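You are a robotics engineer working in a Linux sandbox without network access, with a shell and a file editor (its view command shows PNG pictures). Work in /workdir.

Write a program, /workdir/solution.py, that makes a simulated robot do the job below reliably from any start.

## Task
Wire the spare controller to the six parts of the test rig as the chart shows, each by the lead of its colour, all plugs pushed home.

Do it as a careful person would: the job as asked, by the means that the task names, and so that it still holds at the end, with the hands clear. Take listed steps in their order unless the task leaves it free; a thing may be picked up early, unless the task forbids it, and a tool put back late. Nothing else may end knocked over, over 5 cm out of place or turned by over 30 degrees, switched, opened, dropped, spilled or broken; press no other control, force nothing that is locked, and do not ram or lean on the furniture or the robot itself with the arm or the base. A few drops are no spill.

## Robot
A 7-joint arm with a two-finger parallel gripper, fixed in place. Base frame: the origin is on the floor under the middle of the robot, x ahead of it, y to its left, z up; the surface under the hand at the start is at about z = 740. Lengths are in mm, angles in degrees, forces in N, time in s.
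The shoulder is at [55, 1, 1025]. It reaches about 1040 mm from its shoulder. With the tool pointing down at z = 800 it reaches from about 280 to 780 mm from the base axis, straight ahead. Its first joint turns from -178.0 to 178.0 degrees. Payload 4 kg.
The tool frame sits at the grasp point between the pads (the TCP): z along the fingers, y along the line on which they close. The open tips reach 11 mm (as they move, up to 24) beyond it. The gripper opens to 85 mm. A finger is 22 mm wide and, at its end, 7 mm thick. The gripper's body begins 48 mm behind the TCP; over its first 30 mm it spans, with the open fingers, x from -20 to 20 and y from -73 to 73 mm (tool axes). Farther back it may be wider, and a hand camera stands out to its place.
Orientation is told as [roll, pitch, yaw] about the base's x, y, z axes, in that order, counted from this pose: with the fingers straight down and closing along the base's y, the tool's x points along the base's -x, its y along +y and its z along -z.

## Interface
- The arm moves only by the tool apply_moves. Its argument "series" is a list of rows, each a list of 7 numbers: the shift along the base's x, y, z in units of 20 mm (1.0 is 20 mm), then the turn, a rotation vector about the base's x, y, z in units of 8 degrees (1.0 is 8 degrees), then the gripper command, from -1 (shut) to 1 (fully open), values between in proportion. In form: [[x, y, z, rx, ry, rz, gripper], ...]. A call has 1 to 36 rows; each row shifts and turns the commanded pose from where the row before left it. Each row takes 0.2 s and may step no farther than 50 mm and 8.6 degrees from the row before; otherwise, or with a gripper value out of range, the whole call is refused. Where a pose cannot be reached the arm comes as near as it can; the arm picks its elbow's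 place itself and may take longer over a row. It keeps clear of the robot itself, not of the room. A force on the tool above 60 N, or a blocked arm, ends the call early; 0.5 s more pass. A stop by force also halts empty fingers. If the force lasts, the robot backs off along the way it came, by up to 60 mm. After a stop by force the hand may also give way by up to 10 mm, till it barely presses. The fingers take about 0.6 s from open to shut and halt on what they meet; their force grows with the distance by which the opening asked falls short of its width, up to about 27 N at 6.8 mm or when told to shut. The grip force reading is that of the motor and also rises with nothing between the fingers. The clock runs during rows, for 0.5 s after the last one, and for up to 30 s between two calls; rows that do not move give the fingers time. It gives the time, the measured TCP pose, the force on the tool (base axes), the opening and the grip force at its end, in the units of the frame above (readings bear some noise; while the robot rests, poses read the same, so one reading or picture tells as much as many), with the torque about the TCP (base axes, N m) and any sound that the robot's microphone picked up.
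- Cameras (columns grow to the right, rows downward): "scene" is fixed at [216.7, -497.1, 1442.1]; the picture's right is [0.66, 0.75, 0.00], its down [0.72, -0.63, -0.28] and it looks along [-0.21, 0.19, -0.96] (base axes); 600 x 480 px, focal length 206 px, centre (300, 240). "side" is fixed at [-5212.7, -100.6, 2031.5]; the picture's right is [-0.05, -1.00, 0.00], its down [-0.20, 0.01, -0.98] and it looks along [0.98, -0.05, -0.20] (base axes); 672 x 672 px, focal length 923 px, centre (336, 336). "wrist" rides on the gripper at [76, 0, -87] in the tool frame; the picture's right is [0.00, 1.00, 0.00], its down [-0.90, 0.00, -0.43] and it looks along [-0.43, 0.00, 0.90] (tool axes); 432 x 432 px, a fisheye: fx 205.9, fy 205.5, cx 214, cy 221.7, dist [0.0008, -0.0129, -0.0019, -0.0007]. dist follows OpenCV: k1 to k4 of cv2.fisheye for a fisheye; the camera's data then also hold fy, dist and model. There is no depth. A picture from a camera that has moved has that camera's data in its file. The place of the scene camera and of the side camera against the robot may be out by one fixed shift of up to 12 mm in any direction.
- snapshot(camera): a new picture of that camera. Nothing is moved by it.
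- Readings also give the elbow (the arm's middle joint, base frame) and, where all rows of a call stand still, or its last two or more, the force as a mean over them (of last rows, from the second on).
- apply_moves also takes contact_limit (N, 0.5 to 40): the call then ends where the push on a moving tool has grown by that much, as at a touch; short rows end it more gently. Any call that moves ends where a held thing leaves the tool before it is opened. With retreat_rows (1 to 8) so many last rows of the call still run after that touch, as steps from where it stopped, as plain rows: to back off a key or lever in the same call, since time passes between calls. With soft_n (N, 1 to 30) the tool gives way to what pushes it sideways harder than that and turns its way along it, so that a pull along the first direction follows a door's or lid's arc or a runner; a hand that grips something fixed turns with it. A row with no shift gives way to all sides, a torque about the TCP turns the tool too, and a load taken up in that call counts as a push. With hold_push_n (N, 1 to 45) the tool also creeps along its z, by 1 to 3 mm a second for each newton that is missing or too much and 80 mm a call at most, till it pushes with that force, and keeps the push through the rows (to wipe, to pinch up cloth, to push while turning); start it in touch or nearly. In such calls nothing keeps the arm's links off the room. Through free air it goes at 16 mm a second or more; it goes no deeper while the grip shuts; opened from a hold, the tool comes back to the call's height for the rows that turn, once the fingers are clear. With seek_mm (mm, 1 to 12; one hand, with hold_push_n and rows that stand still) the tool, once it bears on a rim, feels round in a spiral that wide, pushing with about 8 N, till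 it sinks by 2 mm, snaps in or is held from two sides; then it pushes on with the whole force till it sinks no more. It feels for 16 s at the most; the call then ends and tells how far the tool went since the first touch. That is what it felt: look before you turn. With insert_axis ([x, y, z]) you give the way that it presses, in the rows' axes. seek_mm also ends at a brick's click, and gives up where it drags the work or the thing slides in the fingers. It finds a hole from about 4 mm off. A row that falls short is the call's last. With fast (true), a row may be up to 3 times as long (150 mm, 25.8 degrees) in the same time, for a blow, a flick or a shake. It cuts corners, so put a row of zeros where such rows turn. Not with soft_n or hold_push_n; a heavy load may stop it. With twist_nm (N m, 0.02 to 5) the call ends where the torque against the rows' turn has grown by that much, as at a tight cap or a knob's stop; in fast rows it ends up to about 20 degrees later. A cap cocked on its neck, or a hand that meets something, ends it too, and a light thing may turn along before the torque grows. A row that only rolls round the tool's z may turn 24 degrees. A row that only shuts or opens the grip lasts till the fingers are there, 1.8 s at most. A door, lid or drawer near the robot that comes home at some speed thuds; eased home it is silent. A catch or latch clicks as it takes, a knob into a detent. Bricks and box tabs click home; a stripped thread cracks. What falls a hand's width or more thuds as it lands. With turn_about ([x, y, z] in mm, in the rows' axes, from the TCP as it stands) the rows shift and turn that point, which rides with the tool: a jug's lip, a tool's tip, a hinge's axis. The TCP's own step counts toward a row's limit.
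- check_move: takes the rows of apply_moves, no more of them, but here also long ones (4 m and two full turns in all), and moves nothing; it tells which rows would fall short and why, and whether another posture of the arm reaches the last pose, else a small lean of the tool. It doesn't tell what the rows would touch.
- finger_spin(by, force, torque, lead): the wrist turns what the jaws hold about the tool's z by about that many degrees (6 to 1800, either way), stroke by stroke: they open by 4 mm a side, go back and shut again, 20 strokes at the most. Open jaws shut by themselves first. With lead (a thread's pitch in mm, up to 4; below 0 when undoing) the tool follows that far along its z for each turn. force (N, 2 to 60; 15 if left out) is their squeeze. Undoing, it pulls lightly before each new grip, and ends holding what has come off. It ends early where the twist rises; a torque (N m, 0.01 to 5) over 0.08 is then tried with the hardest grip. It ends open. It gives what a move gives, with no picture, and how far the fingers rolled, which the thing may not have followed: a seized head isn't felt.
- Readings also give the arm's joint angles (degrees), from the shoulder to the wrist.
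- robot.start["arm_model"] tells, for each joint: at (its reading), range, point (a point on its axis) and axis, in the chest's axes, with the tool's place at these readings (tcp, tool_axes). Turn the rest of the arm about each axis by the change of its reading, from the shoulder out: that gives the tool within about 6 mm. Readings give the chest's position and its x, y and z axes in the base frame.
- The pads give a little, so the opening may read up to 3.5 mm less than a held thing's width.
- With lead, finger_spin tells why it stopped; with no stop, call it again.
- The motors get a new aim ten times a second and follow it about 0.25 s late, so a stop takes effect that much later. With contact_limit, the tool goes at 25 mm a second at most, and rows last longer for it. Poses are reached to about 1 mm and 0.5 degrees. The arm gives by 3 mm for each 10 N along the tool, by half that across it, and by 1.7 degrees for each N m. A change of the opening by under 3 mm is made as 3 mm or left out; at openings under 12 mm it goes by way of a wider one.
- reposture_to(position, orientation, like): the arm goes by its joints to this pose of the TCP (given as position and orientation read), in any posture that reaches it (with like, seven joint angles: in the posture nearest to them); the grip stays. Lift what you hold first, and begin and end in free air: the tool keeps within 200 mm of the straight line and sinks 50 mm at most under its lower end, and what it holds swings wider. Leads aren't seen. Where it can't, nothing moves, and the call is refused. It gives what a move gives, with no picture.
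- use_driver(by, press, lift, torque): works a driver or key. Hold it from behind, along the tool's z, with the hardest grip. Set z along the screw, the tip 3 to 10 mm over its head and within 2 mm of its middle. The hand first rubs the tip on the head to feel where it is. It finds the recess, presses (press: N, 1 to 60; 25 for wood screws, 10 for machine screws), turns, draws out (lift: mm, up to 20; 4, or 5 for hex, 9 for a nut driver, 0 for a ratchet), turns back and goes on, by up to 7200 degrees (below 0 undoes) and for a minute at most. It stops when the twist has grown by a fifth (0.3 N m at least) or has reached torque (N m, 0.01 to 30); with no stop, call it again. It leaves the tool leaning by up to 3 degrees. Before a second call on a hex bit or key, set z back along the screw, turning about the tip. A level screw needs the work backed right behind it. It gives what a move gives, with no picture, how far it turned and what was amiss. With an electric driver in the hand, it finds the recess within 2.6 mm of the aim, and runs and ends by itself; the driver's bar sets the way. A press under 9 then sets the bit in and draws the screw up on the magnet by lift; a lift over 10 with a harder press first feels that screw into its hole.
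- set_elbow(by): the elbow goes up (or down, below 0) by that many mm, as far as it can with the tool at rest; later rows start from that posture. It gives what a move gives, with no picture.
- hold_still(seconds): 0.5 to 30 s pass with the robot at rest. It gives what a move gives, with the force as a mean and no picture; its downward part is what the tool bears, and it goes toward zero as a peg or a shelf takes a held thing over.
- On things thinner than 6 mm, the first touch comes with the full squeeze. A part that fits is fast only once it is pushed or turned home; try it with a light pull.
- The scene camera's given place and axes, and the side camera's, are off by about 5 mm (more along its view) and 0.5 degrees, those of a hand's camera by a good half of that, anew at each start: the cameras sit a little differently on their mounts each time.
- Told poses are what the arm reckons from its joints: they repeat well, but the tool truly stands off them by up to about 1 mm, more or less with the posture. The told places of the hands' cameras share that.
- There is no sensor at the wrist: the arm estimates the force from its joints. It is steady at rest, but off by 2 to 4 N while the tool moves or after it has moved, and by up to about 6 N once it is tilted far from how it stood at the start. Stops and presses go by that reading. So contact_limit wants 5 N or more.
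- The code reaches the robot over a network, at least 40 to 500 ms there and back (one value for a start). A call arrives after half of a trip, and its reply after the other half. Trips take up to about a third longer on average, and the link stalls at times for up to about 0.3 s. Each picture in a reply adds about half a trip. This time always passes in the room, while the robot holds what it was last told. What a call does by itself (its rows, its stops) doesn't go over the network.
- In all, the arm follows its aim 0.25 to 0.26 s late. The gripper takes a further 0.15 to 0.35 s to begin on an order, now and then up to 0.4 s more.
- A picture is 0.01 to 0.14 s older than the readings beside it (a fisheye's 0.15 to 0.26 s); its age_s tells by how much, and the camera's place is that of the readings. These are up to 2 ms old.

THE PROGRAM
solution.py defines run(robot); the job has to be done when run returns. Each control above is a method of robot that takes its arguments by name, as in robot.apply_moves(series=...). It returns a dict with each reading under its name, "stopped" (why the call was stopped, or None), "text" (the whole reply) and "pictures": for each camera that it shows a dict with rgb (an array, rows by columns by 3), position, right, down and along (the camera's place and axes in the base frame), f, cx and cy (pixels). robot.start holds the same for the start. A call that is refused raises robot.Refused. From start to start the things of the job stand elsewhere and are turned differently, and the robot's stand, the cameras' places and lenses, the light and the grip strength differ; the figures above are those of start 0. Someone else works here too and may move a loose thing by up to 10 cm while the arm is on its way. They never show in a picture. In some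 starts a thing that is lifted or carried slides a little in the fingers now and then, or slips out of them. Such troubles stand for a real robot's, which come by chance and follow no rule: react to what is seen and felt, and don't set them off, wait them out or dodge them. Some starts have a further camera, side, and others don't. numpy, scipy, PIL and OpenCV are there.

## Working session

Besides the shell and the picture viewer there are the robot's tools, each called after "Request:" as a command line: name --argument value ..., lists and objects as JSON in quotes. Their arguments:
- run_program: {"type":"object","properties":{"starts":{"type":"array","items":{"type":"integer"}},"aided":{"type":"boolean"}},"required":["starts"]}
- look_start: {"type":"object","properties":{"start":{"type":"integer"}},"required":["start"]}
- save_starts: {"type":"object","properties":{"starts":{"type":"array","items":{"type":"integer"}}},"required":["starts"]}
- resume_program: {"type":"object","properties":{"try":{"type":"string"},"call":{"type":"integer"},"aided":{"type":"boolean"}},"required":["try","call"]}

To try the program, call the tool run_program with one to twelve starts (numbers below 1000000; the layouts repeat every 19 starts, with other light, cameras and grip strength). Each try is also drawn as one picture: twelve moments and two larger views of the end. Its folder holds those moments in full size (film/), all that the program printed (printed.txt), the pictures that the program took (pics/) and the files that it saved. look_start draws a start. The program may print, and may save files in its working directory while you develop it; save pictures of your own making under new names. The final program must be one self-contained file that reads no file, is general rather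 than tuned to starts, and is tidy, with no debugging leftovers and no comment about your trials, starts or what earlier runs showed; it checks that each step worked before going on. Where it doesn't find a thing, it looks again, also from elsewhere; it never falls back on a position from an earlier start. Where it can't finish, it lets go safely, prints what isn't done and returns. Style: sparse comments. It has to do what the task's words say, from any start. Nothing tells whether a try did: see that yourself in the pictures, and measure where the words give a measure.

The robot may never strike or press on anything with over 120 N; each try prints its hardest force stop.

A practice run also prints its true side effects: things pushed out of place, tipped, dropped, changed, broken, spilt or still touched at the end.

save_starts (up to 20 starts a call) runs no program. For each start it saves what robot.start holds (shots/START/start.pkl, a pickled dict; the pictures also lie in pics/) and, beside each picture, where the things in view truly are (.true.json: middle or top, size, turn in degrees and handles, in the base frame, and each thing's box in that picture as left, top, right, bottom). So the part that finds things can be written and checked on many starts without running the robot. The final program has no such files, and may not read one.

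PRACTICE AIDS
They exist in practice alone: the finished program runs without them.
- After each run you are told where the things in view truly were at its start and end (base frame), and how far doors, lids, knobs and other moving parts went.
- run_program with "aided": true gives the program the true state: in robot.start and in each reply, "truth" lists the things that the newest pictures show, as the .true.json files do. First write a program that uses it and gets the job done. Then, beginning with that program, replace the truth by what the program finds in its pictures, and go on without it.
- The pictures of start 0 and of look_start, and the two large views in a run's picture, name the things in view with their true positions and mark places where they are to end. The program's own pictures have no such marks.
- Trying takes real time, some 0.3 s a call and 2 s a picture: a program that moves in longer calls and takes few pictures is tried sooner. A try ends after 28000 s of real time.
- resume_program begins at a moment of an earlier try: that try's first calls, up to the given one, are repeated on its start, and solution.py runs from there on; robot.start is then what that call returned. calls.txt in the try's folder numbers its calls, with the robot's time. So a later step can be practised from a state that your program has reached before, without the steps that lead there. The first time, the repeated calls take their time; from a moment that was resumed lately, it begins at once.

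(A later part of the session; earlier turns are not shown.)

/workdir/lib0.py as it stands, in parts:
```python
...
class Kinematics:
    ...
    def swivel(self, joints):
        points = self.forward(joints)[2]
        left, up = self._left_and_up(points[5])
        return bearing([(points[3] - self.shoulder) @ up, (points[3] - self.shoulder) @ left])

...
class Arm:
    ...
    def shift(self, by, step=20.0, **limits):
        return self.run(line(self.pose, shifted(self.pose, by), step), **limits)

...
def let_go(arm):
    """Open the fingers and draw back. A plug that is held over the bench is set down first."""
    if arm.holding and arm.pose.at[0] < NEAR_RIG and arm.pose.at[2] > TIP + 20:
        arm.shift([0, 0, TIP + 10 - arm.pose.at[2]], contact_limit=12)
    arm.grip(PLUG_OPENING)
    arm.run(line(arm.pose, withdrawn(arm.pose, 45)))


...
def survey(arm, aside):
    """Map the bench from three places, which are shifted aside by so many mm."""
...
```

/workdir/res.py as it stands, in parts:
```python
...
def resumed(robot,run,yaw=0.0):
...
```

```bash
cd /workdir; cat src/60_drag.py src/90_run.py
```

```text
class Spot(namedtuple("Spot", "x y z yaw thickness")):
    """A place on a lead at which it can be pinched."""

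    @property
    def at(self):
        return np.array(self[:3])

    @property
    def opening(self):
        return PLUG_OPENING if self.thickness == THICK else CORD_OPENING


def crowding(bench, colour, spot):
    """How many mm^2 of other cord lie under the fingers when they stand astride a spot."""
    along, across = np.meshgrid(np.arange(-13.0, 14), np.arange(-spot.opening / 2 - 9, spot.opening / 2 + 10))
    points = spot.at + along[..., None] * heading(spot.yaw) + across[..., None] * heading(spot.yaw + 90)
    own = bench.value(bench.masks[colour], points) & (np.abs(across) > spot.thickness / 2 + 5)
    return int((own | bench.value(bench.others(colour), points)).sum())


def cord_pinches(bench, colour, track):
    """Straight places of a cord, as (index in its track, direction toward the track's start)."""
    for index in range(4, len(track) - 4, 2):
        ahead, here, behind = track[index - 3], track[index], track[index + 3]
        straight = abs(wrap(bearing(ahead - here) - bearing(here - behind))) < 25
        if straight and bench.value(bench.masks[colour], track[index - 2:index + 3]).all():
            yield index, bearing(ahead - behind)


def pinch_pose(arm, spot):
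    rolls = (0.0, -8.0, 8.0, -14.0, 14.0, -20.0, 20.0)[:7 if spot.thickness == THICK else 3]
    return workable(arm, (astride(spot.at - PAD * heading(way), way, 0.0, roll, 0.3, spot.opening)
                          for roll in rolls for way in (spot.yaw, spot.yaw + 180)), spot.opening)


def lead_pinches(bench, end):
    """Places to pinch a lead at, none of them before it has left the fenced area."""
    fenced = np.flatnonzero(bench.value(end.fence, end.track))
    first = fenced[-1] + 3 if len(fenced) else 0
    unseen = 0 if end.plug else np.clip(CORD - 4 * len(end.track), 0, 100)
    if end.plug and not first:
        yield Spot(*end.plug.at, end.plug.yaw, THICK), 0.0, end.plug.yaw
    for index, yaw in cord_pinches(bench, end.colour, end.track):
        if index >= first:
            at = end.track[index]
            yield Spot(*at, yaw, 2 * CORD_Z), 4.0 * index + BODY / 2 + RELIEF + unseen, bearing(end.track[0] - at)


def excess(value, limit):
    return np.maximum(0, value - limit)


def staleness(end, at):
    """A cost for going back to where a lead has been tried already."""
    return sum(150 * np.exp(-np.linalg.norm(at - place) / 30) for place in end.tried)


def overrun(bench, cords, start, goals):
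    """For each goal, how far the fingers would sweep one of the cords along on their way there."""
    ways = goals - start
    met = bench.value(cords, start + np.linspace(0, 1, 60)[:, None, None] * ways)
    return np.maximum.accumulate(met).mean(axis=0) * np.linalg.norm(ways, axis=1)


def plan_drag(arm, bench, end, finished):
    """Where to pinch a lead and where to pull it, so that its plug comes to lie free and within reach; or None."""
    loops = cv2.dilate(sum((bench.masks[colour] for colour in finished), 0 * bench.count), disc(5)) > 0
    room = ndimage.distance_transform_edt(~bench.others(end.colour))
    depth = ndimage.distance_transform_edt(cv2.dilate(end.fence, disc(41)))
    pull, bend = (values.ravel() for values in np.meshgrid(np.arange(60.0, 330, 20), np.arange(-90.0, 91, 15)))
    options = []
    for spot, behind, yaw in lead_pinches(bench, end):
        swing = bend - 2 * np.degrees(np.arctan(np.tan(np.radians(bend / 2)) * np.exp(-pull / max(behind, 70))))
        hand = spot.at - pull[:, None] * np.array([heading(yaw + angle) for angle in bend])
        plug = hand + behind * np.array([heading(yaw + angle) for angle in swing])
        cost = 4.0 * crowding(bench, end.colour, spot) + staleness(end, spot.at) + 0.4 * behind + 0.15 * pull
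        cost += 2 * excess(overrun(bench, loops, spot.at, hand), 30)
        cost += 5 * excess(32, bench.value(room, plug)) + 30 * np.sqrt(bench.value(depth, plug))
        cost += 2 * excess(np.abs(plug[:, 0] + 170), 60) + excess(np.abs(plug[:, 1]), 330)
        cost += 0.12 * np.abs(plug[:, 1] - SOCKETS[end.socket])
        allowed = (hand[:, 0] < -75) & (hand[:, 0] > -260) & (plug[:, 0] > -280) & (np.abs(hand[:, 1]) < 450)
        allowed &= bench.value(end.fence, hand) == 0
        if end.anchor is None:
            other = end.track[-1] + hand - spot.at
            cost += 2 * excess(np.abs(other[:, 1]), 460) + 2 * excess(-other[:, 0], 270)
        else:
            reach = max(CORD - behind - 40, np.linalg.norm(spot.at - end.anchor) - 20)
            allowed &= np.linalg.norm(hand - end.anchor, axis=1) < reach
        for index in [index for index in np.argsort(cost) if allowed[index]][:12]:
            left = Plug(end.colour, np.array([*plug[index, :2], THICK / 2]), yaw + swing[index], 0.0)
            options.append((cost[index], spot, hand[index], swing[index], left))
    poses = {}
    for cost, spot, hand, swing, left in sorted(options, key=lambda option: option[0]):
        if spot not in poses:
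            poses[spot] = pinch_pose(arm, spot)
        if poses[spot] and plug_grasp(arm, left):
            goal = Pose(np.array([*hand[:2], TIP + 5]), poses[spot].yaw + swing, 0.0, 0.0)
            if arm.fits(goal):
                log("drag plan", round(cost), np.array(spot), poses[spot], goal, left.at)
                return spot, poses[spot], goal
    return None


def recentre(view, colour, at, yaw):
    """The point and direction of a cord near where it is expected."""
    along = np.arange(-12.0, 13, 2)[:, None]
    guesses = [(at + aside * heading(yaw + 90), yaw + swing) for aside in range(-12, 13) for swing in range(-20, 21, 5)]
    tint = cv2.GaussianBlur(np.float32(view.tints[colour]), (0, 0), 1.2)
    match = view.sample(np.array([point + along * heading(way) for point, way in guesses]), tint).mean(axis=1)
    if match.max() < 0.4:
        raise Stuck("the cord is not to be seen there")
    return guesses[match.argmax()]


def drag(arm, end, spot, start, goal):
    end.tried.append(spot.at)
    arm.width = spot.opening
    arm.travel(above(start), TRAVEL)
    view = arm.look()
    if spot.thickness == THICK:
        plug, misfit = fit_plug([view], end.plug)
        if misfit > 2 * MISFIT:
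            raise Stuck("the plug is not to be seen there")
        found, way = plug.at, plug.yaw
    else:
        found, way = recentre(view, end.colour, spot.at, spot.yaw)
    start = shifted(start, (found - spot.at) * [1, 1, 0])._replace(yaw=start.yaw + wrap(way - spot.yaw))
    log("drag at", found - spot.at, wrap(way - spot.yaw))
    if not clear_of_rig(start, arm.width, 0.0):
        raise Stuck("the lead lies too near the rig")
    pinch(arm, above(start, 16), start, spot.thickness)
    steps = line(start, goal, np.linalg.norm(goal.at - start.at) / 6)
    lifts = np.interp(np.arange(1, len(steps) + 1) / len(steps), [0, 0.25, 0.6, 1], [15, 35, 35, 0])
    path = [above(start, 15)] + [above(step, lift) for step, lift in zip(steps, lifts)]
    if not all(clear_of_rig(pose, 0.0, 0.0) for pose in path):
        raise Stuck("the rig is in the way")
    try:
        arm.move(*path, step=25, contact_limit=12)
    finally:
        # A cord that was caught on the way clings to the fingers until it goes slack.
        arm.grip(spot.opening)
        arm.shift([0, 0, 20])
        arm.run(line(arm.pose, above(start, 45), 25)[:4])


def rake(arm, bench, end):
    """Draw a cord that lies too near the rig for a pinch away from it, with the heel of the shut fingers."""
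    def cost(index):
        at = end.track[index]
        lane = bench.value(bench.others(end.colour), grid(np.arange(-85, -10), at[1] + np.arange(-14, 15), 0))
        return 0.3 * lane.sum() + 2 * abs(index - 10) + staleness(end, at)

    arm.width = 0.0
    for index in sorted((index for index in np.flatnonzero(end.track[:, 0] > NEAR_RIG) if index > 4), key=cost):
        x, y, _ = end.track[index]
        for tilt in (40.0, 30.0, 20.0):
            start = pose_with(HEEL, [min(x + 9, BLOCKS[0][0] - 1.5 - 2 * PAD * heading(tilt)[0]), y, -1.0], 0.0, tilt)
            if arm.reaches(above(start), start, shifted(start, [-60, 0, 0])):
                log("rake", end.track[index], start)
                end.tried.append(end.track[index])
                arm.travel(above(start), TRAVEL)
                arm.look()
                arm.move(above(start, 16))
                arm.run(line(arm.pose, start, 3), contact_limit=7)
                log("down", arm.pose.at - start.at, arm.force)
                arm.shift([-60, 0, 0], step=10, contact_limit=16)
                log("raked", arm.pose.at - start.at, arm.force)
                return arm.shift([0, 0, 20])
    raise Stuck("the lead can't be pinched anywhere")
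End = namedtuple("End", "colour socket plug track anchor fence tried")


def log(*things):
    np.set_printoptions(precision=1, suppress=True, linewidth=200)
    with open("log.txt", "a") as file:
        print("  ", *(round(float(t), 2) if isinstance(t, (float, np.floating)) else
                      [round(float(x), 1) if isinstance(x, (float, np.floating)) else str(x) for x in t] if isinstance(t, tuple) else t for t in things), file=file)


def survey(arm, aside):
    """Map the bench from three places, which are shifted aside by so many mm."""
    views = []
    for y in sorted((-300, 0, 310), reverse=bool(arm.pose.at[1] > 0)):
        poses = (pose_with(CAMERA_AT, [-205, y + aside - 280 * np.tan(np.radians(roll)), 280], 0.0, 10.0, roll)
                 for roll in np.sign(y) * np.arange(0.0, 49, 8))
        pose = next((pose for pose in poses if arm.reaches(pose)), None)
        if pose:
            arm.travel(pose, pose.at[2])
            views.append(arm.look())
    return Bench(views)


def middle(colour):
    return np.mean([SOCKETS[socket] for socket in CHART[colour]])


class Wiring:
    """The job: which plugs are in, and what to do next.

    The leads are finished one by one, from the rig outward, so that the cords don't weave together.
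    """

    def __init__(self, arm):
        self.arm, self.filled, self.checked = arm, set(), set()
        self.idle, self.setbacks, self.alarmed = 0, Counter(), False
        self.tried, self.blocked = defaultdict(list), defaultdict(list)

    def open_sockets(self, colour):
        return sorted(set(CHART[colour]) - self.filled, key=SOCKETS.get)

    @property
    def finished(self):
        return [colour for colour in CHART if not self.open_sockets(colour)]

    def fence(self, bench, colour, track):
        """The area in and behind the finished loops at the rig's far end from under which a plug has to be drawn.

        Lifted there, it would hook its cord round such a loop, and the two cords are too short for that.
        """
        fence = np.zeros(bench.count.shape, np.uint8)
        for other in self.finished:
            if abs(middle(other) - middle(colour)) > LINK_SPAN and self.setbacks[colour] < 8:
                side = int(np.sign(middle(other)))
                loop = bench.hull([*bench.cord_points(other), *((0, SOCKETS[socket]) for socket in CHART[other])])
                behind = np.maximum.accumulate(loop[:, ::side], axis=1)[:, ::side]
                behind = cv2.dilate(behind | (side * (bench.cells[..., 1] - middle(other)) > 0), disc(21))
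                if bench.value(behind, track[0]) and bench.value(cv2.erode(loop, disc(7)), track).any():
                    fence |= behind
        return fence

    def loose_ends(self, bench, colour):
        sockets, points = self.open_sockets(colour), bench.cord_points(colour)
        if not sockets or not len(points):
            return []
        anchors = [np.array([-BODY - RELIEF, SOCKETS[socket], SOCKET_Z]) for socket in self.filled & set(CHART[colour])]
        plugs = bench.plugs(colour, len(sockets))
        tails = [plug.point(-BODY / 2 - RELIEF) for plug in plugs] + anchors
        while len(tails) < 2:
            tails.insert(len(plugs), trace(points, tails[0] if tails else points[0])[-1])
        ends = []
        for socket, index in zip(sockets, sorted(range(len(sockets)), key=lambda index: tails[index][1])):
            plug, track = plugs[index] if index < len(plugs) else None, trace(points, tails[index], tails[1 - index])
            fence = self.fence(bench, colour, np.vstack([plug.at, track]) if plug else track)
            ends.append(End(colour, socket, plug, track, anchors[0] if anchors else None, fence, self.tried[colour]))
        return ends

    def takeable(self, end):
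        return bool(end.plug and not end.fence.any() and plug_grasp(self.arm, end.plug)
                    and all(np.linalg.norm(at - end.plug.at) >= 12 for at in self.blocked[end.colour]))

    def rank(self, bench, end):
        """A lead that is begun comes first, then those near the rig and on top; of its ends, the easier one."""
        loose = [colour for colour in CHART if colour not in (end.colour, *self.finished)]
        cost = -end.track[:, 0].mean() + 30 * min(bench.crossings(end.track, loose), 2)
        cost += 40 * max(0, self.setbacks[end.colour] - 4) - 250 * (end.anchor is not None)
        return cost + 4 * (not self.takeable(end)) + 3 * end.fence.any() + 2 * (not end.socket.startswith("port"))

    def connect(self, end):
        try:
            hold = take_plug(self.arm, end.plug, 60 * max(1, self.setbacks[end.colour] - 2))
        except Blocked:
            self.blocked[end.colour].append(end.plug.at)
            raise
        try:
            plug_in(self.arm, hold, end.socket)
        except Stuck as trouble:
            log("carry failed", trouble, self.arm.reading["stopped"], self.arm.reading["grip_width"], self.arm.pose)
            if self.setbacks[end.colour] % 3 == 0:
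                self.blocked[end.colour].append(end.plug.at)
            put_back(self.arm, hold)
            raise
        self.filled.add(end.socket)
        self.checked.add(end.socket)
        self.setbacks[end.colour] = self.idle = 0
        self.tried[end.colour].clear()

    def uncover(self, bench, end):
        self.blocked[end.colour].clear()
        plan = plan_drag(self.arm, bench, end, self.finished)
        hugs_rig = end.track[:25, 0].min() > NEAR_RIG
        if plan and not (hugs_rig and self.setbacks[end.colour] % 3 == 0):
            drag(self.arm, end, *plan)
        else:
            rake(self.arm, bench, end)

    def wire(self):
        self.idle, self.alarmed = self.idle + 1, False
        bench = survey(self.arm, (-50, 0, 50)[self.idle % 3])
        ends = [end for colour in CHART for end in self.loose_ends(bench, colour)]
        if not ends:
            raise Stuck("no loose lead is in sight")
        end = min(ends, key=lambda end: self.rank(bench, end))
        log("\nT", self.arm.reading["time_s"], end.colour, end.socket, end.plug, self.takeable(end), "fenced" * bool(end.fence.any()), "hidden", [e.colour for e in ends if not e.plug])
        self.setbacks[end.colour] += 1
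        self.checked.clear()
        if self.takeable(end):
            self.connect(end)
        else:
            self.uncover(bench, end)

    def check(self):
        """Make sure of a plug that another cord may have pulled at since it was pushed home."""
        socket = min(self.filled - self.checked, key=lambda socket: abs(SOCKETS[socket] - self.arm.pose.at[1]))
        log("\nT", self.arm.reading["time_s"], "check", socket)
        self.checked.add(socket)
        try:
            if press_home(self.arm, socket, 2 if self.alarmed else 1):
                self.checked = {socket}
        except Blocked:
            if self.arm.reading["grip_width"] < THICK / 2:
                self.filled.remove(socket)
                self.checked.remove(socket)
            raise

    def carry_out(self):
        """A step that fails is dropped, and the next one starts from a new look."""
        for _ in range(MOST_STEPS):
            if self.arm.heard("pop"):
                log("POP")
                self.checked, self.alarmed = set(), True
            if len(self.checked) == len(SOCKETS) or self.idle > PATIENCE:
                break
            try:
                if self.filled - self.checked and (self.alarmed or len(self.filled) == len(SOCKETS)):
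                    self.check()
                else:
                    self.wire()
            except (*MISHAPS, self.arm.robot.Refused) as trouble:
                log("TROUBLE", repr(trouble), self.arm.reading["stopped"], self.arm.sounds)
                print(f"Planning anew: {trouble}.")
            let_go(self.arm)
        self.arm.shift([-60, 0, 110])


def run(robot):
    arm = Arm(robot)
    job = Wiring(arm)
    for _ in range(3):
        try:
            locate_rig(arm)
        except (*MISHAPS, robot.Refused) as trouble:
            print(f"Could not locate the rig: {trouble}")
        else:
            job.carry_out()
            break
    for colour, sockets in CHART.items():
        for socket in sockets:
            if socket not in job.checked:
                state = "may not be home" if socket in job.filled else "is not in"
                print(f"Not done: the {colour} plug for {socket} {state}.")
    if len(job.checked) == len(SOCKETS):
        print("All six leads are wired as the chart shows, and every plug is home.")
```

```bash
cd /workdir; cat res.py; cat src/50_hand.py; cat src/30_rig.py
```

```text
import sys,pickle,re,os,json,glob
sys.path.insert(0,'/workdir')
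from lib0 import *
import lib0
np.set_printoptions(precision=1,suppress=True,linewidth=200)
def resumed(robot,run,yaw=0.0):
    d='/workdir/runs/'+run; n=int(run.split('start')[1])%19
    t=open(d+('/log.txt' if os.path.exists(d+'/log.txt') else '/printed.txt')).read()
    m=re.search(r'rig \[(.*?)\] (\S+) mount \[(.*?)\]',t)
    o=np.array(m[1].split(),float)
    s=pickle.load(open(f'/workdir/shots/{n}/start.pkl','rb'))
    robot.start.setdefault('arm_model',s['arm_model'])
    for k in s:
        robot.start.setdefault(k,s[k])
    arm=Arm(robot); arm.use_frame(Frame(o[0],o[1],float(m[2]))); arm.mount=np.array(m[3].split(),float)
    arm.pose=arm.pose._replace(yaw=yaw+wrap(arm.pose.yaw-yaw))
    return arm
Hold = namedtuple("Hold", "colour nose tilt grasp")


def astride(heel, yaw, tilt, roll, floor, opening):
    """The pose with the fingertips' rear corners on either side of a point, the lower one at a given height."""
    rise = (floor - heel[2] + (opening / 2 + 7) * abs(heading(roll)[1])) / heading(roll)[0]
    return pose_with(HEEL, heel + turn(yaw, 0, roll) @ UP * rise, yaw, tilt, roll)


def workable(arm, poses, opening, margin=3.0):
    """The first of the poses that the hand can take and come down on, with the whole turns that this needs."""
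    for pose in poses:
        if clear_of_rig(pose, opening, margin):
            for yaw in sorted((wrap(pose.yaw) + turns for turns in (-360, 0, 360)), key=abs):
                if abs(yaw) < 250 and arm.reaches(pose._replace(yaw=yaw), above(pose._replace(yaw=yaw))):
                    return pose._replace(yaw=yaw)
    return None


def plug_grasp(arm, plug, shallow=False, margin=3.0):
    """A pose for taking a plug so that it can be plugged in. A shallow one stays above cords lying beside it."""
    back, floor, tilt = (3.0, 4.5, 10.0) if shallow else (0.0, 1.2, TILT)
    heel = plug.point(-BODY / 2 - back)
    floor = max(floor + heel[2] - THICK / 2, 1.0)
    rolls = (0.0,) if shallow else (0.0, -5.0, 5.0, -9.0, 9.0)
    poses = (astride(heel, plug.yaw, tilt + plug.pitch, roll, floor, PLUG_OPENING) for roll in rolls)
    return workable(arm, poses, PLUG_OPENING, margin)


def in_the_way(views, plug, pose, lowest):
    """How many mm^3 of the fingers' way, above a height, no view shows to be free of leads."""
    x, y, z = np.meshgrid(np.arange(-12, 13, 2.0), np.arange(-31, 32, 2.0), TIP - np.arange(0, 28, 2.0))
    swept = (np.abs(y) > THICK / 2) & (np.abs(y) < PLUG_OPENING / 2 + 8 + 0.4 * (TIP - z))
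    points = pose.at + np.column_stack([x[swept], y[swept], z[swept]]) @ axes(pose).T
    points = points[points[:, 2] > lowest][:, None]
    unsure, cluttered = [], []
    for view in views:
        lead = np.maximum(view.sample(points, view.tints[plug.colour]), view.sample(points, view.others(plug.colour)))
        hidden = (view.sample(points, view.bench) < 0.5) | (plug.outside(view, view.project(points)) < 2)
        unsure.append((lead > 0.5) | hidden)
        cluttered.append((lead > 0.5) & ~hidden)
    return 8 * int((np.all(unsure, axis=0) & np.any(cluttered, axis=0)).sum())


def look_closely(arm, plug, pose):
    """Views of a plug from both sides and from above its grasp, and the plug as they show it."""
    hover, sides, views = above(pose), [], []
    for way in (-heading(pose.yaw + 90), heading(pose.yaw + 90)):
        sides += [side for side in (shifted(hover, 65 * way), shifted(hover, 35 * way)) if arm.fits(side)][:1]
    sides.sort(key=lambda side: np.linalg.norm(side.at - arm.pose.at))
    for station in sides + [hover]:
        arm.travel(station, hover.at[2] if views else TRAVEL)
        views.append(arm.look())
    fits = [fit_plug(views, plug._replace(yaw=plug.yaw + flip), bool(sides)) for flip in (0, 180)]
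    return views, *min(fits, key=lambda fit: fit[1])


def settled(views, plug):
    """A measured plug, laid flat or with one end on the bench where the measure allows that."""
    pitch = plug.pitch - (3.0 if plug.colour == "white" else 1.0)  # shading makes it look nose up
    plug = plug._replace(pitch=pitch if abs(pitch) > 2.5 else 0.0)
    height = THICK / 2 + BODY / 2 * abs(np.sin(np.radians(plug.pitch)))
    if plug.at[2] > height + 3:
        return plug
    return fit_plug(views, plug._replace(at=np.array([*plug.at[:2], height])))[0]


def pinch(arm, start, pose, thickness):
    """Come down from a start onto a pose and shut the fingers on something of a given thickness."""
    arm.move(start)
    if not arm.run(line(arm.pose, pose, 4), contact_limit=14) and arm.pose.at[2] > pose.at[2] + 2.5:
        log("landed", arm.pose.at - pose.at, arm.force)
        raise Blocked("the fingers came down on something")
    width = arm.grip(0.0)
    log("pinch", width, arm.reading["gripper_force"], arm.pose.at - pose.at, arm.force)
    if not thickness - 3 < width < thickness + 2.4:
        raise Blocked(f"the fingers shut to {width} mm")


def let_go(arm):
    """Open the fingers and draw back. A plug that is held over the bench is set down first."""
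    if arm.holding and arm.pose.at[0] < NEAR_RIG and arm.pose.at[2] > TIP + 20:
        arm.shift([0, 0, TIP + 10 - arm.pose.at[2]], contact_limit=12)
    arm.grip(PLUG_OPENING)
    arm.run(line(arm.pose, withdrawn(arm.pose, 45)))


def take_plug(arm, plug, clutter):
    """Take a plug by its body, if no more than so many mm^3 of cord are in the fingers' way."""
    arm.width = PLUG_OPENING
    views, plug, misfit = look_closely(arm, plug, plug_grasp(arm, plug))
    log("close", plug, misfit)
    if misfit > MISFIT:
        raise Blocked("the plug is not to be seen there")
    plug = settled(views, plug)
    log("settled", plug)
    for shallow in (False, True):
        pose = plug_grasp(arm, plug, shallow, margin=1.0)
        log("way", shallow, pose and in_the_way(views, plug, pose, 14 if shallow else 0))
        if pose and in_the_way(views, plug, pose, 14 if shallow else 0) < (4 * clutter if shallow else clutter):
            break
    else:
        raise Blocked("there is no room for the fingers")
    arm.move(above(pose))
    pinch(arm, above(pose, 16), pose, THICK)
    view = arm.look()
    nose = (plug.point(BODY / 2) - view.hand_at) @ view.hand_axes
    log("nose", nose, arm.pose)
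    return Hold(plug.colour, nose * [1, 0, 1], arm.pose.tilt - plug.pitch, arm.pose)


def put_back(arm, hold):
    if arm.holding:
        arm.shift([min(0.0, -70 - arm.pose.at[0]), 0, 10])
        arm.travel(above(hold.grasp, 5), TRAVEL)


def bear_on(arm, pose, rows, force, **options):
    """Go to a pose and stay there for some rows, while creeping toward the rig with a steady force."""
    inward = arm.frame.axes[:, 0].tolist()
    arm.run(line(arm.pose, pose) + [pose] * rows, hold_push_n=force, insert_axis=inward, **options)


def ease_off(arm):
    bear_on(arm, arm.pose, 4, 6.0)
    log("relax", arm.pose.at, arm.force)


def push(arm, far):
    """Push toward the rig. Returns whether a plug was heard to snap home."""
    arm.heard("snap")
    if arm.shift([far, 0, 0], step=2, contact_limit=PUSH):
        ease_off(arm)
    return arm.heard("snap")


def work_in(arm, hold):
    """Feel for the hole if the pin has missed it, and rock the plug if it jams. Returns whether it snapped home."""
    pin, start = PIN[hold.colour], arm.pose
    tip = hold.nose + axes(start).T @ [pin, 0, 0]
    if place_of(tip, start)[0] < 2:
        bear_on(arm, start, 3, PUSH, seek_mm=5)
        log("seek", place_of(tip, arm.pose), arm.pose.tilt, arm.sounds, (arm.reading["stopped"] or "")[:40])
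    snapped = arm.heard("snap")
    for swing in (0, 4, -4, 8, -8):
        if snapped or not arm.holding or place_of(tip, arm.pose)[0] > pin + 2:
            break
        tilt = max(start.tilt + swing, 5.0)
        bear_on(arm, pose_with(tip, place_of(tip, arm.pose), start.yaw, tilt, start.roll), 5, PUSH)
        snapped = arm.heard("snap")
        log("rock", swing, place_of(tip, arm.pose), arm.pose.tilt, arm.force, snapped)
    if arm.force[0] < -10:
        ease_off(arm)
    return snapped


def facing(arm, nose, tilt, place):
    """A pose in which a held plug points into the rig with its nose at a place, rolled if that helps to reach."""
    poses = [pose_with(nose, place, 0.0, tilt, roll) for roll in np.arange(0.0, 37, 6)]
    reached = (pose for pose in poses if arm.reaches(shifted(pose, [15, 0, 0]), shifted(pose, [-70, 0, 25])))
    return next(reached, poses[-1])


def plug_in(arm, hold, socket):
    """Carry the plug in the hand to a socket and push it home."""
    pin, hole = PIN[hold.colour], np.array([0.0, SOCKETS[socket], SOCKET_Z])
    home = facing(arm, hold.nose, hold.tilt, hole)
    arm.move(shifted(arm.pose, -20 * heading(arm.pose.yaw) + 6 * UP))
    arm.travel(shifted(home, [-pin - 90, 0, 20]), home.at[2] + 25)
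    arm.look()
    arm.move(shifted(home, [-pin - 35, 0, 12]), shifted(home, [-pin - 14, 0, 0]))
    view = arm.look()
    pixel = find_hole(view, socket, 3.5, rim=4.8)
    log("hole", socket, home.roll, None if pixel is None else view.on_plane(pixel, 2, SOCKET_Z) - hole)
    if pixel is not None:
        home = shifted(home, view.on_plane(pixel, 2, SOCKET_Z) - hole)
    arm.move(shifted(home, [-pin - 5, 0, 0]))
    arm.look()
    if not arm.holding:
        raise Stuck("the plug slipped out")
    snapped = push(arm, pin + 22)
    log("push", arm.pose.at - home.at, arm.force, snapped)
    if not (snapped or arm.holding and work_in(arm, hold)):
        arm.shift([-pin - 15, 0, 0], step=6)
        raise Stuck("the plug would not go in")


def press_home(arm, socket, times):
    """Take hold of the plug in a socket and push it, so many times. Returns whether it had come loose."""
    pose = facing(arm, HEEL + [-BODY, 0, 4], TILT, np.array([-3.0, SOCKETS[socket], SOCKET_Z]))
    arm.width = PLUG_OPENING
    arm.travel(withdrawn(pose, 35), withdrawn(pose, 45).at[2])
    arm.look()
    for again in range(times):
        if again:
            arm.grip(PLUG_OPENING)
        pinch(arm, withdrawn(pose, 16), pose, THICK)
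        if push(arm, 20):
            log("press", arm.pose.at[0] - pose.at[0], arm.force, ["snap"])
            return True
        log("press", arm.pose.at[0] - pose.at[0], arm.force, [])
    return False


def guess_frame(view, shoulder):
    """A rough frame in the middle of the leads, which lie along the rig on the robot's side of it."""
    span = np.arange(-900, 900, 3.0)
    points = grid(shoulder[0] + span, shoulder[1] + span, 3)
    rgb = view.sample(points)
    lit = rgb.min(axis=2) > 45
    hue, chroma = hue_and_chroma(rgb / np.median(rgb[lit], axis=0))
    near = np.linalg.norm(points[..., :2] - shoulder[:2], axis=2) < 900
    cords = []
    for colour in ("red", "yellow", "green", "blue"):
        leeway = 10 if HUES[colour] < 90 else 25
        mask = np.uint8(near & (chroma > 0.22) & (np.abs(wrap(hue - HUES[colour])) < leeway))
        labels, count = ndimage.label(cv2.dilate(mask, disc(7)))
        for label, box in enumerate(ndimage.find_objects(labels), 1):
            piece = points[box][(labels[box] == label) & (mask[box] > 0)][:, :2]
            if len(piece) > 40:
                spread, directions = np.linalg.eigh(np.cov(piece.T))
                length = np.sqrt(12 * spread[1])
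                if length > 150 and len(piece) * 9 / length < 20:
                    cords.append((length, piece.mean(axis=0), directions[:, 1]))
    if sum(length for length, _, _ in cords) < 500:
        return None
    along = np.linalg.eigh(sum(length * np.outer(way, way) for length, _, way in cords))[1][:, 1]
    middle = np.average([at for _, at, _ in cords], axis=0, weights=[length for length, _, _ in cords])
    across = np.array([along[1], -along[0]])
    return (*middle, bearing(across if across @ (middle - shoulder[:2]) > 0 else -across))


def find_hole(view, name, reach, rim=12.0):
    """The pixel of a socket's hole, searched within reach of where the rig's frame has it; or None."""
    scale = 0.33
    span = np.arange(-round((reach + rim) / scale), round((reach + rim) / scale) + 1) * scale
    across, up = np.meshgrid(span, span)
    points = np.dstack([0 * across, SOCKETS[name] + across, SOCKET_Z + up])
    if view.at[0] > -25 or np.linalg.norm(view.project(points[0, 0]) - view.centre) > 205:
        return None
    patch = view.sample(points).mean(axis=2)
    edge = round(reach / scale)
    radius = np.hypot(across, up)[edge:-edge, edge:-edge]
    pattern = (radius > 2.8) & ((radius < 9.5) | (not name.startswith("port")))
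    blur = np.linalg.norm(view.at - points[0, 0]) / 280 / scale
    match = cv2.matchTemplate(patch, cv2.GaussianBlur(pattern.astype(np.float32), (0, 0), blur), cv2.TM_CCOEFF_NORMED)
    row, column = np.unravel_index(match.argmax(), match.shape)
    if match.max() < 0.78 or min(row, column) == 0 or max(row, column) == 2 * edge:
        return None

    def peak(a, b, c):
        return 0.5 * (a - c) / (a - 2 * b + c)

    return view.project([0.0, SOCKETS[name] + (column - edge + peak(*match[row, column - 1:column + 2])) * scale,
                         SOCKET_Z + (row - edge + peak(*match[row - 1:row + 2, column])) * scale])


def port_rows(view):
    """Places (x, y, yaw) where the picture looks like the controller's row of six ringed ports, best first."""
    scale = 2.0
    xs, ys = view.at[0] + np.arange(60, 620, scale), view.at[1] + np.arange(-500, 500, scale)
    stamp = grid(np.arange(-12, 13, scale), np.arange(-132, 133, scale), 0)
    radius = np.min([np.hypot(stamp[..., 0], stamp[..., 1] - y) for y in SOCKETS.values()], axis=0)
    pattern = cv2.GaussianBlur(((radius > 3) & (radius < 10)).astype(np.float32), (0, 0), 0.8)
    found = []
    for yaw in np.arange(-14, 14.1, 1.0):
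        points = (grid(xs, ys, SOCKET_Z) - view.at) @ turn(yaw).T + view.at
        match = cv2.matchTemplate(view.sample(points).mean(axis=2), pattern, cv2.TM_CCOEFF_NORMED)
        for row, column in np.argwhere((match > 0.45) & (match == ndimage.maximum_filter(match, 7))):
            found.append((match[row, column], *points[row + len(stamp) // 2, column + stamp.shape[1] // 2, :2], yaw))
    return [place[1:] for place in sorted(found, reverse=True)[:25]]


def fit_rig(pictures, frame, mount, reach):
    """Refine the rig's frame and the camera's mount on the holes seen. Also gives how many agree in each picture."""
    seen = [{name: find_hole(View(picture, frame, mount), name, reach) for name in SOCKETS} for picture in pictures]
    seen = [{name: pixel for name, pixel in holes.items() if pixel is not None} for holes in seen]
    count = sum(map(len, seen))
    if count < 4:
        return frame, mount, [0] * len(pictures)

    def misses(values):
        rig, out = frame.moved(*values[:3]), [values[3:6] / [3.5, 3.5, 5], values[6:9] / 0.4, values[9:] / 0.4]
        for picture, holes, sway in zip(pictures, seen, values[9:].reshape(-1, 3)):
            if holes:
                places = np.array([[0, SOCKETS[name], SOCKET_Z] for name in holes]) + sway
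                out.append((View(picture, rig, values[3:9]).project(places) - list(holes.values())).ravel() / 0.25)
        return np.concatenate(out)

    values = np.r_[np.zeros(3), mount, np.zeros(3 * len(pictures))]
    for leeway in (12.0, 2.5):
        fit = least_squares(misses, values, loss="soft_l1", f_scale=leeway, x_scale="jac")
        values = fit.x
    agrees = np.abs(fit.fun[-2 * count:]).reshape(-1, 2).max(axis=1) < 4
    ends = np.cumsum([len(holes) for holes in seen])
    return frame.moved(*values[:3]), values[3:9], [int(part.sum()) for part in np.split(agrees, ends[:-1])]


def face(arm, x, y, yaw):
    """Take the working posture somewhere in front of the robot, facing along a frame."""
    arm.use_frame(Frame(x, y, yaw))
    x, y, _ = arm.shoulder
    for lift in (0, 40, 40):
        arm.shift([0, 0, lift])
        for out, side, height, tilt in product((330, 400), (200, 100, 0), (210, 260), (5.0, 20.0)):
            if arm.take_posture(Pose(np.array([x + out, y - np.copysign(side, y), height]), 0.0, tilt, 0.0)):
                return
        arm.raise_elbow(150)
    raise Stuck("the arm found no way into its working posture")


def approach_bench(arm):
    """Find the leads, from the start picture or by looking round, and bring the hand over them."""
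    guess = guess_frame(View(arm.robot.start["pictures"]["wrist"], Frame(), arm.mount), arm.kin.shoulder)
    for azimuth in (0, -50, 50, -100):
        if guess is None:
            face(arm, *arm.kin.shoulder[:2], azimuth)
            guess = guess_frame(View(arm.look().picture, Frame(), arm.mount), arm.kin.shoulder)
    if guess is None:
        raise Stuck("no leads were found")
    face(arm, *guess)


def locate_rig(arm):
    """Find the row of sockets, and calibrate the camera's mount on it."""
    arm.mount = np.zeros(6)
    approach_bench(arm)
    first = arm.pose
    stations = ((0, 0, 230), (40, 120, 200), (40, -120, 200), (90, 0, 200), (0, 250, 220), (0, -250, 220))
    for ahead, aside, height in stations:
        pose = Pose(np.array([first.at[0] + ahead, first.at[1] + aside, height]), 0.0, 28.0, 0.0)
        if not arm.reaches(*line(arm.pose, pose)):
            continue
        arm.move(pose)
        view = arm.look()
        fits = (fit_rig([view.picture], arm.frame.moved(*place), arm.mount, 6.0) for place in port_rows(view)[:8])
        frame, _, counts = max(fits, key=lambda fit: fit[2], default=(None, None, [0]))
        if counts[0] >= 7:
            break
    else:
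        raise Stuck("the rig was not found")
    arm.use_frame(frame)
    pictures = [view.picture]
    for swing in (70, 45, 25):
        for x, y, z, yaw, tilt in ((-85, 0, 105, 0, 25), (-105, 90, 135, -swing, 10), (-105, -90, 135, swing, 10)):
            pose = Pose(np.array([x, y, z], float), yaw, tilt, 0.0)
            if arm.reaches(*line(arm.pose, pose)):
                arm.move(pose)
                pictures.append(arm.look().picture)
        for reach in (18.0, 7.0, 4.0):
            frame, arm.mount, counts = fit_rig(pictures, frame, arm.mount, reach)
        if sum(count >= 4 for count in counts) >= 4:
            log("rig", frame.origin.round(1), round(frame.yaw, 2), "mount", arm.mount.round(2), counts, "shoulder", arm.shoulder.round())
            return arm.use_frame(frame)
    raise Stuck("the rig's sockets could not be measured")
```

View /workdir/runs/027_start90/film.png

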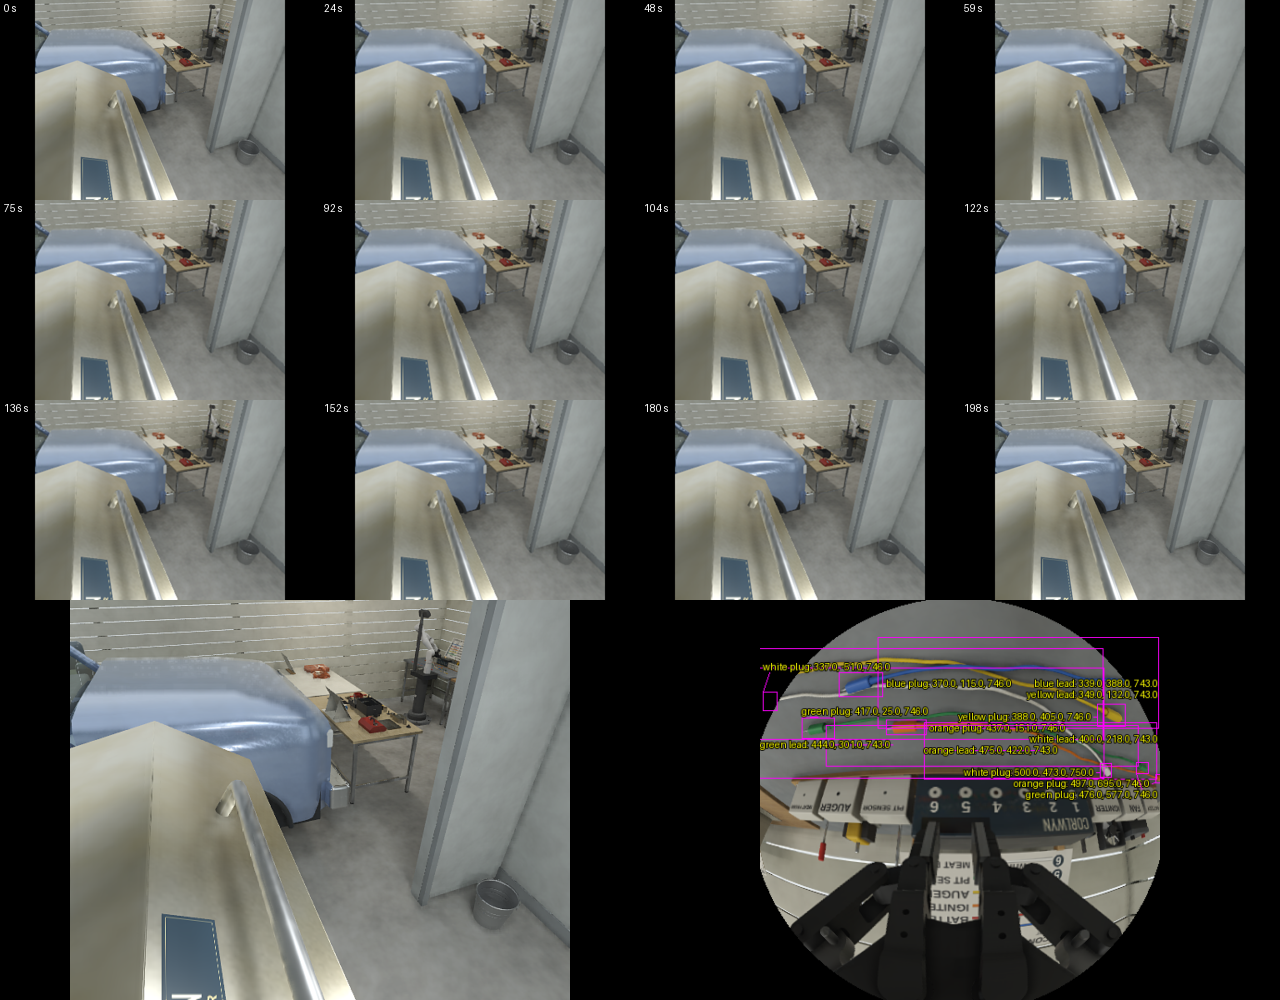

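```bash
cd /workdir; cp solution.py lib0.py; cat > solution.py <<'EOF'
import sys
sys.path.insert(0,'/workdir')
from res import *
def run(robot):
    arm=resumed(robot,'027_start90',0.0)
    arm.width=0
    orig=robot.apply_moves
    def am(**k):
        r=orig(**k)
        print('rows',len(k['series']),'->',r['position'],r['orientation'],r['joint angles'],r['stopped'],{a:b for a,b in r.items() if 'reach' in a})
        return r
    robot.apply_moves=am
    print(arm.pose,arm.joints,arm.kin.swivel(arm.joints))
    arm.shift([0,0,20])
    let_go(arm)
    print(arm.pose,arm.joints,arm.kin.swivel(arm.joints))
    for i in range(2):
        try:
            survey(arm,50)
        except Stuck as e:
            print(e,arm.pose,arm.joints,arm.kin.swivel(arm.joints))
            print(arm.reading['text'])
        let_go(arm)
EOF
```

```text
(no output)
```

Request:
resume_program --try "027_start90" --call 30

```text
start 90: the program ran to its end; ended at 92 s after 13 calls; force stops 0; side effects: none; picture: runs/028_start90/film.png
truly, at the start (base frame, mm): blue lead middle [339.0, 388.0, 743.0]; blue plug middle [303.0, 661.0, 746.0], turned 178.0 degrees; blue plug middle [370.0, 115.0, 746.0], turned -135.0 degrees; red lead middle [235.0, 409.0, 743.0]; red plug middle [235.0, 685.0, 746.0], turned 143.0 degrees; red plug middle [234.0, 133.0, 746.0], turned 150.0 degrees; orange lead middle [493.0, 424.0, 743.0]; orange plug middle [497.0, 700.0, 746.0], turned 58.0 degrees; orange plug middle [489.0, 149.0, 746.0], turned 102.0 degrees; yellow lead middle [349.0, 132.0, 743.0]; yellow plug middle [388.0, 405.0, 746.0], turned 175.0 degrees; yellow plug middle [310.0, -141.0, 746.0], turned 77.0 degrees; green lead middle [446.0, 301.0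, 743.0]; green plug middle [476.0, 577.0, 746.0], turned -17.0 degrees; green plug middle [417.0, 25.0, 746.0], turned -175.0 degrees; white lead middle [400.0, 218.0, 743.0]
truly, at the end (base frame, mm): blue lead middle [339.0, 388.0, 743.0]; blue plug middle [370.0, 115.0, 746.0], turned -135.0 degrees; orange lead middle [475.0, 422.0, 743.0]; orange plug middle [497.0, 695.0, 746.0], turned 139.0 degrees; orange plug middle [437.0, 151.0, 746.0], turned 122.0 degrees; yellow lead middle [349.0, 132.0, 743.0]; yellow plug middle [388.0, 405.0, 746.0], turned 175.0 degrees; green lead middle [444.0, 301.0, 743.0]; green plug middle [476.0, 577.0, 746.0], turned 26.0 degrees; green plug middle [417.0, 25.0, 746.0], turned 162.0 degrees; white lead middle [400.0, 218.0, 743.0]; white plug middle [500.0, 473.0, 750.0], turned 165.0 degrees; white plug middle [337.0, -51.0, 746.0], turned 157.0 degrees
topped short Pose(at=array([-130.4,  -77.8,  157.5]), yaw=np.float64(-0.20283731703440822), tilt=np.float64(40.00038673532763), roll=np.float64(-0.22981289906654442)) [111.3  40.1  81.4 139.9  87.6 -12.7  44.2] 44.07934535076976
time_s: 84.3
position: [399.8, 213.0, 897.5]
orientation: [-0.2, -39.9, -0.2]
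force: [-0.8, 1.2, 1.5]
moment: [0.14, 0.14, -0.54]
grip_width: 22.1
gripper_force: 0.0
joint angles: [111.3, 40.1, 81.4, 139.9, 87.6, -12.7, 44.2]
elbow: [-30.0, 261.1, 1342.0]
out of reach, approached as far as the arm can: row 1 (row 1: the arm would meet the robot's body; short by 18.0 mm and 0.0 degrees)
joints allow a turn about the tool's z of: [320.0, -10.0]
chest position: [-0.3, 0.1, 1024.8]
chest axes: [[1.0, 0.0, 0.0], [0.0, 1.0, 0.0], [0.0, 0.0, 1.0]]
rows 3 -> [399.9, 212.8, 897.4] [-0.3, -39.9, -0.2] [111.3, 40.2, 81.4, 139.9, 87.6, -12.7, 44.2] None {}
rows 2 -> [399.9, 212.8, 897.4] [-0.3, -39.9, -0.2] [111.3, 40.2, 81.4, 139.9, 87.6, -12.7, 44.2] None {'out of reach, approached as far as the arm can': "row 1 (row 1: the arm would meet the robot's body; short by 22.0 mm and 0.0 degrees)"}
rows 4 -> [399.9, 212.8, 897.4] [-0.3, -39.9, -0.2] [111.3, 40.2, 81.4, 139.9, 87.6, -12.7, 44.2] None {'out of reach, approached as far as the arm can': "row 1 (row 1: the arm would meet the robot's body; short by 25.0 mm and 0.0 degrees)"}
the arm stopped short Pose(at=array([-130.3,  -78. ,  157.4]), yaw=np.float64(-0.20283731703440822), tilt=np.float64(40.00038673532763), roll=np.float64(-0.22981289906654442)) [111.3  40.2  81.4 139.9  87.6 -12.7  44.2] 44.168028267561404
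time_s: 88.9
position: [399.9, 212.8, 897.4]
orientation: [-0.3, -39.9, -0.2]
force: [-1.0, 1.4, 1.6]
moment: [0.13, 0.13, -0.55]
grip_width: 22.1
gripper_force: 0.1
joint angles: [111.3, 40.2, 81.4, 139.9, 87.6, -12.7, 44.2]
elbow: [-30.0, 261.9, 1342.1]
out of reach, approached as far as the arm can: row 1 (row 1: the arm would meet the robot's body; short by 25.0 mm and 0.0 degrees)
joints allow a turn about the tool's z of: [320.0, -10.0]
chest position: [-0.3, 0.1, 1024.8]
chest axes: [[1.0, 0.0, 0.0], [0.0, 1.0, 0.0], [0.0, 0.0, 1.0]]
rows 3 -> [399.9, 212.8, 897.4] [-0.3, -39.9, -0.2] [111.3, 40.2, 81.4, 139.9, 87.6, -12.7, 44.2] None {}
rows 2 -> [399.9, 212.8, 897.4] [-0.3, -39.9, -0.2] [111.3, 40.2, 81.4, 139.9, 87.6, -12.7, 44.2] None {'out of reach, approached as far as the arm can': "row 1 (row 1: the arm would meet the robot's body; short by 22.0 mm and 0.0 degrees)"}
```

```bash
cd /workdir; cut -c1-330 runs/028_start90/printed.txt | head -20; grep -h "out of reach" -r runs/*/log.txt runs/*/printed.txt 2>/dev/null | cut -c1-160 | sort | uniq -c | sort -rn | head -20; grep -c "stopped short" runs/02[1467]*/log.txt | grep -v ":0"
```

```text
Pose(at=array([-100.8,  -77.9,   25.4]), yaw=np.float64(-0.20283731703440822), tilt=np.float64(40.00038673532763), roll=np.float64(-0.22981289906654442)) [ 98.5  76.8  74.8 140.7  50.  -43.9  61.7] 68.8857592145894
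rows 1 -> [429.1, 212.1, 785.2] [-0.2, -39.9, -0.2] [98.8, 72.5, 76.8, 140.9, 53.7, -41.7, 62.2] None {}
rows 3 -> [428.8, 212.6, 785.0] [-0.3, -39.9, -0.2] [98.9, 72.5, 76.7, 140.9, 53.7, -41.6, 62.1] None {}
rows 2 -> [399.8, 212.6, 819.5] [-0.3, -39.9, -0.2] [105.3, 64.7, 80.4, 143.7, 60.6, -35.5, 59.7] None {}
Pose(at=array([-130.4,  -78.2,   79.5]), yaw=np.float64(-0.20283731703440822), tilt=np.float64(40.00038673532763), roll=np.float64(-0.22981289906654442)) [105.3  64.7  80.4 143.7  60.6 -35.5  59.7] 63.37508759442276
rows 2 -> [400.1, 212.6, 882.2] [-0.3, -40.0, -0.2] [110.0, 46.3, 82.7, 140.9, 78.5, -19.0, 51.6] None {}
rows 5 -> [399.8, 213.0, 897.5] [-0.2, -39.9, -0.2] [111.3, 40.1, 81.4, 139.9, 87.6, -12.7, 44.2] None {'out of reach, approached as far as the arm can': "row 1 (row 1: the arm would meet the robot's body; short by 18.0 mm and 0.0 degrees)"}
the arm stopped short Pose(at=array([-130.4,  -77.8,  157.5]), yaw=np.float64(-0.20283731703440822), tilt=np.float64(40.00038673532763), roll=np.float64(-0.22981289906654442)) [111.3  40.1  81.4 139.9  87.6 -12.7  44.2] 44.07934535076976
time_s: 84.3
position: [399.8, 213.0, 897.5]
orientation: [-0.2, -39.9, -0.2]
force: [-0.8, 1.2, 1.5]
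moment: [0.14, 0.14, -0.54]
grip_width: 22.1
gripper_force: 0.0
joint angles: [111.3, 40.1, 81.4, 139.9, 87.6, -12.7, 44.2]
elbow: [-30.0, 261.1, 1342.0]
out of reach, approached as far as the arm can: row 1 (row 1: the arm would meet the robot's body; short by 18.0 mm and 0.0 degrees)
joints allow a turn about the tool's z of: [320.0, -10.0]
chest position: [-0.3, 0.1, 1024.8]
      4 out of reach, approached as far as the arm can: row 1
      2 rows 2 -> [399.9, 212.8, 897.4] [-0.3, -39.9, -0.2] [111.3, 40.2, 81.4, 139.9, 87.6, -12.7, 44.2] None {'out of reach, approached as far as the arm can': "row 1
      1 rows 5 -> [399.8, 213.0, 897.5] [-0.2, -39.9, -0.2] [111.3, 40.1, 81.4, 139.9, 87.6, -12.7, 44.2] None {'out of reach, approached as far as the arm can': "row 1
      1 rows 4 -> [399.9, 212.8, 897.4] [-0.3, -39.9, -0.2] [111.3, 40.2, 81.4, 139.9, 87.6, -12.7, 44.2] None {'out of reach, approached as far as the arm can': "row 1
      1 out of reach, approached as far as the arm can: row 1 (row 1: the arm would meet the robot's body; short by 25.0 mm and 0.0 degrees)
      1 out of reach, approached as far as the arm can: row 1 (row 1: the arm would meet the robot's body; short by 18.0 mm and 0.0 degrees)
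      1 go [487.  423.3 827.3] [489.7, 426.3, 826.4] [0.0, -15.2, 84.1] F [-2.2, -1.7, 0.2] M [0.08, -0.44, -0.17] w 24.1 0.1 None 49.5 {'out of reach, approached as fa
      1 go [487.  423.3 775.3] [488.9, 423.7, 817.1] [0.0, -15.1, 84.6] F [0.0, 0.6, -0.6] M [-0.26, -0.12, -0.08] w 24.1 0.1 None 51.0 {'out of reach, approached as fa
      1 go [ 420 -130  900] [414.7, -68.7, 765.9] [0.6, 0.6, 63.0] F [-0.2, -0.8, -0.5] M [0.19, -0.04, -0.16] w 29.9 0.1 None 86.5 {'out of reach, approached as far as
      1 go [ 420 -130  775] [421.6, -64.2, 810.9] [-0.3, -0.2, 64.5] F [0.1, -1.3, 0.4] M [0.21, 0.03, -0.01] w 85.3 0.0 None 29.5 {'out of reach, approached as far as 
      1 go [ 420 -130  775] [420.6, -64.9, 790.2] [0.1, 0.2, 64.0] F [-0.6, -1.2, 0.5] M [0.09, -0.15, 0.01] w 60.1 0.1 None 37.2 {'out of reach, approached as far as t
      1 go [ 420 -130  775] [418.0, -65.6, 776.8] [0.2, 0.5, 63.5] F [-0.8, -1.1, 0.2] M [0.11, -0.2, -0.09] w 45.4 0.1 None 44.1 {'out of reach, approached as far as t
      1 go [ 420 -130  775] [417.4, -66.8, 769.9] [0.2, 0.5, 63.5] F [-1.8, -1.3, 0.7] M [0.23, -0.29, -0.04] w 35.3 0.2 None 50.5 {'out of reach, approached as far as 
      1 go [ 420 -130  775] [416.1, -68.1, 763.8] [0.2, 0.7, 62.9] F [-0.2, -2.6, 3.6] M [0.3, -0.26, -0.12] w 28.4 1.2 None 56.9 {'out of reach, approached as far as t
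      1 go [ 420 -130  775] [416.1, -67.9, 764.5] [0.6, 0.5, 62.9] F [-1.6, -1.2, -0.2] M [0.16, -0.26, -0.14] w 0.0 27.2 None 80.5 {'out of reach, approached as far as
      1 go [ 420 -130  775] [415.7, -67.6, 764.5] [0.6, 0.5, 62.9] F [-1.2, -1.8, 0.6] M [0.25, -0.18, -0.13] w 11.9 0.1 None 74.6 {'out of reach, approached as far as 
      1 go [ 420 -130  775] [415.5, -67.9, 764.6] [0.6, 0.5, 62.9] F [-1.1, -1.9, 1.2] M [0.24, -0.25, -0.09] w 16.6 0.1 None 68.8 {'out of reach, approached as far as 
      1 go [ 420 -130  775] [415.2, -67.7, 764.4] [0.5, 0.5, 62.9] F [-0.7, -1.9, 1.2] M [0.28, -0.16, -0.12] w 22.3 0.2 None 62.9 {'out of reach, approached as far as 
      1 by [ 0.  0. 60.] [489.3, 422.8, 857.4] [0.2, -14.9, 84.1] F [-0.5, 1.4, 0.4] M [-0.37, -0.23, -0.05] w 0.0 28.6 None 60.0 {'out of reach, approached as far as t
      1 by [  0.   0. -30.] [420.6, -64.9, 790.2] [0.1, 0.2, 64.0] F [-0.6, -1.2, 0.4] M [0.1, -0.15, -0.01] w 85.3 0.0 None 34.7 {'out of reach, approached as far as t
runs/021_start21/log.txt:2
runs/024_start43/log.txt:1
runs/024_start53/log.txt:1
runs/024_start55/log.txt:2
runs/026_start61/log.txt:1
runs/026_start63/log.txt:3
runs/026_start65/log.txt:2
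runs/026_start72/log.txt:3
runs/027_start76/log.txt:2
runs/027_start90/log.txt:25
```

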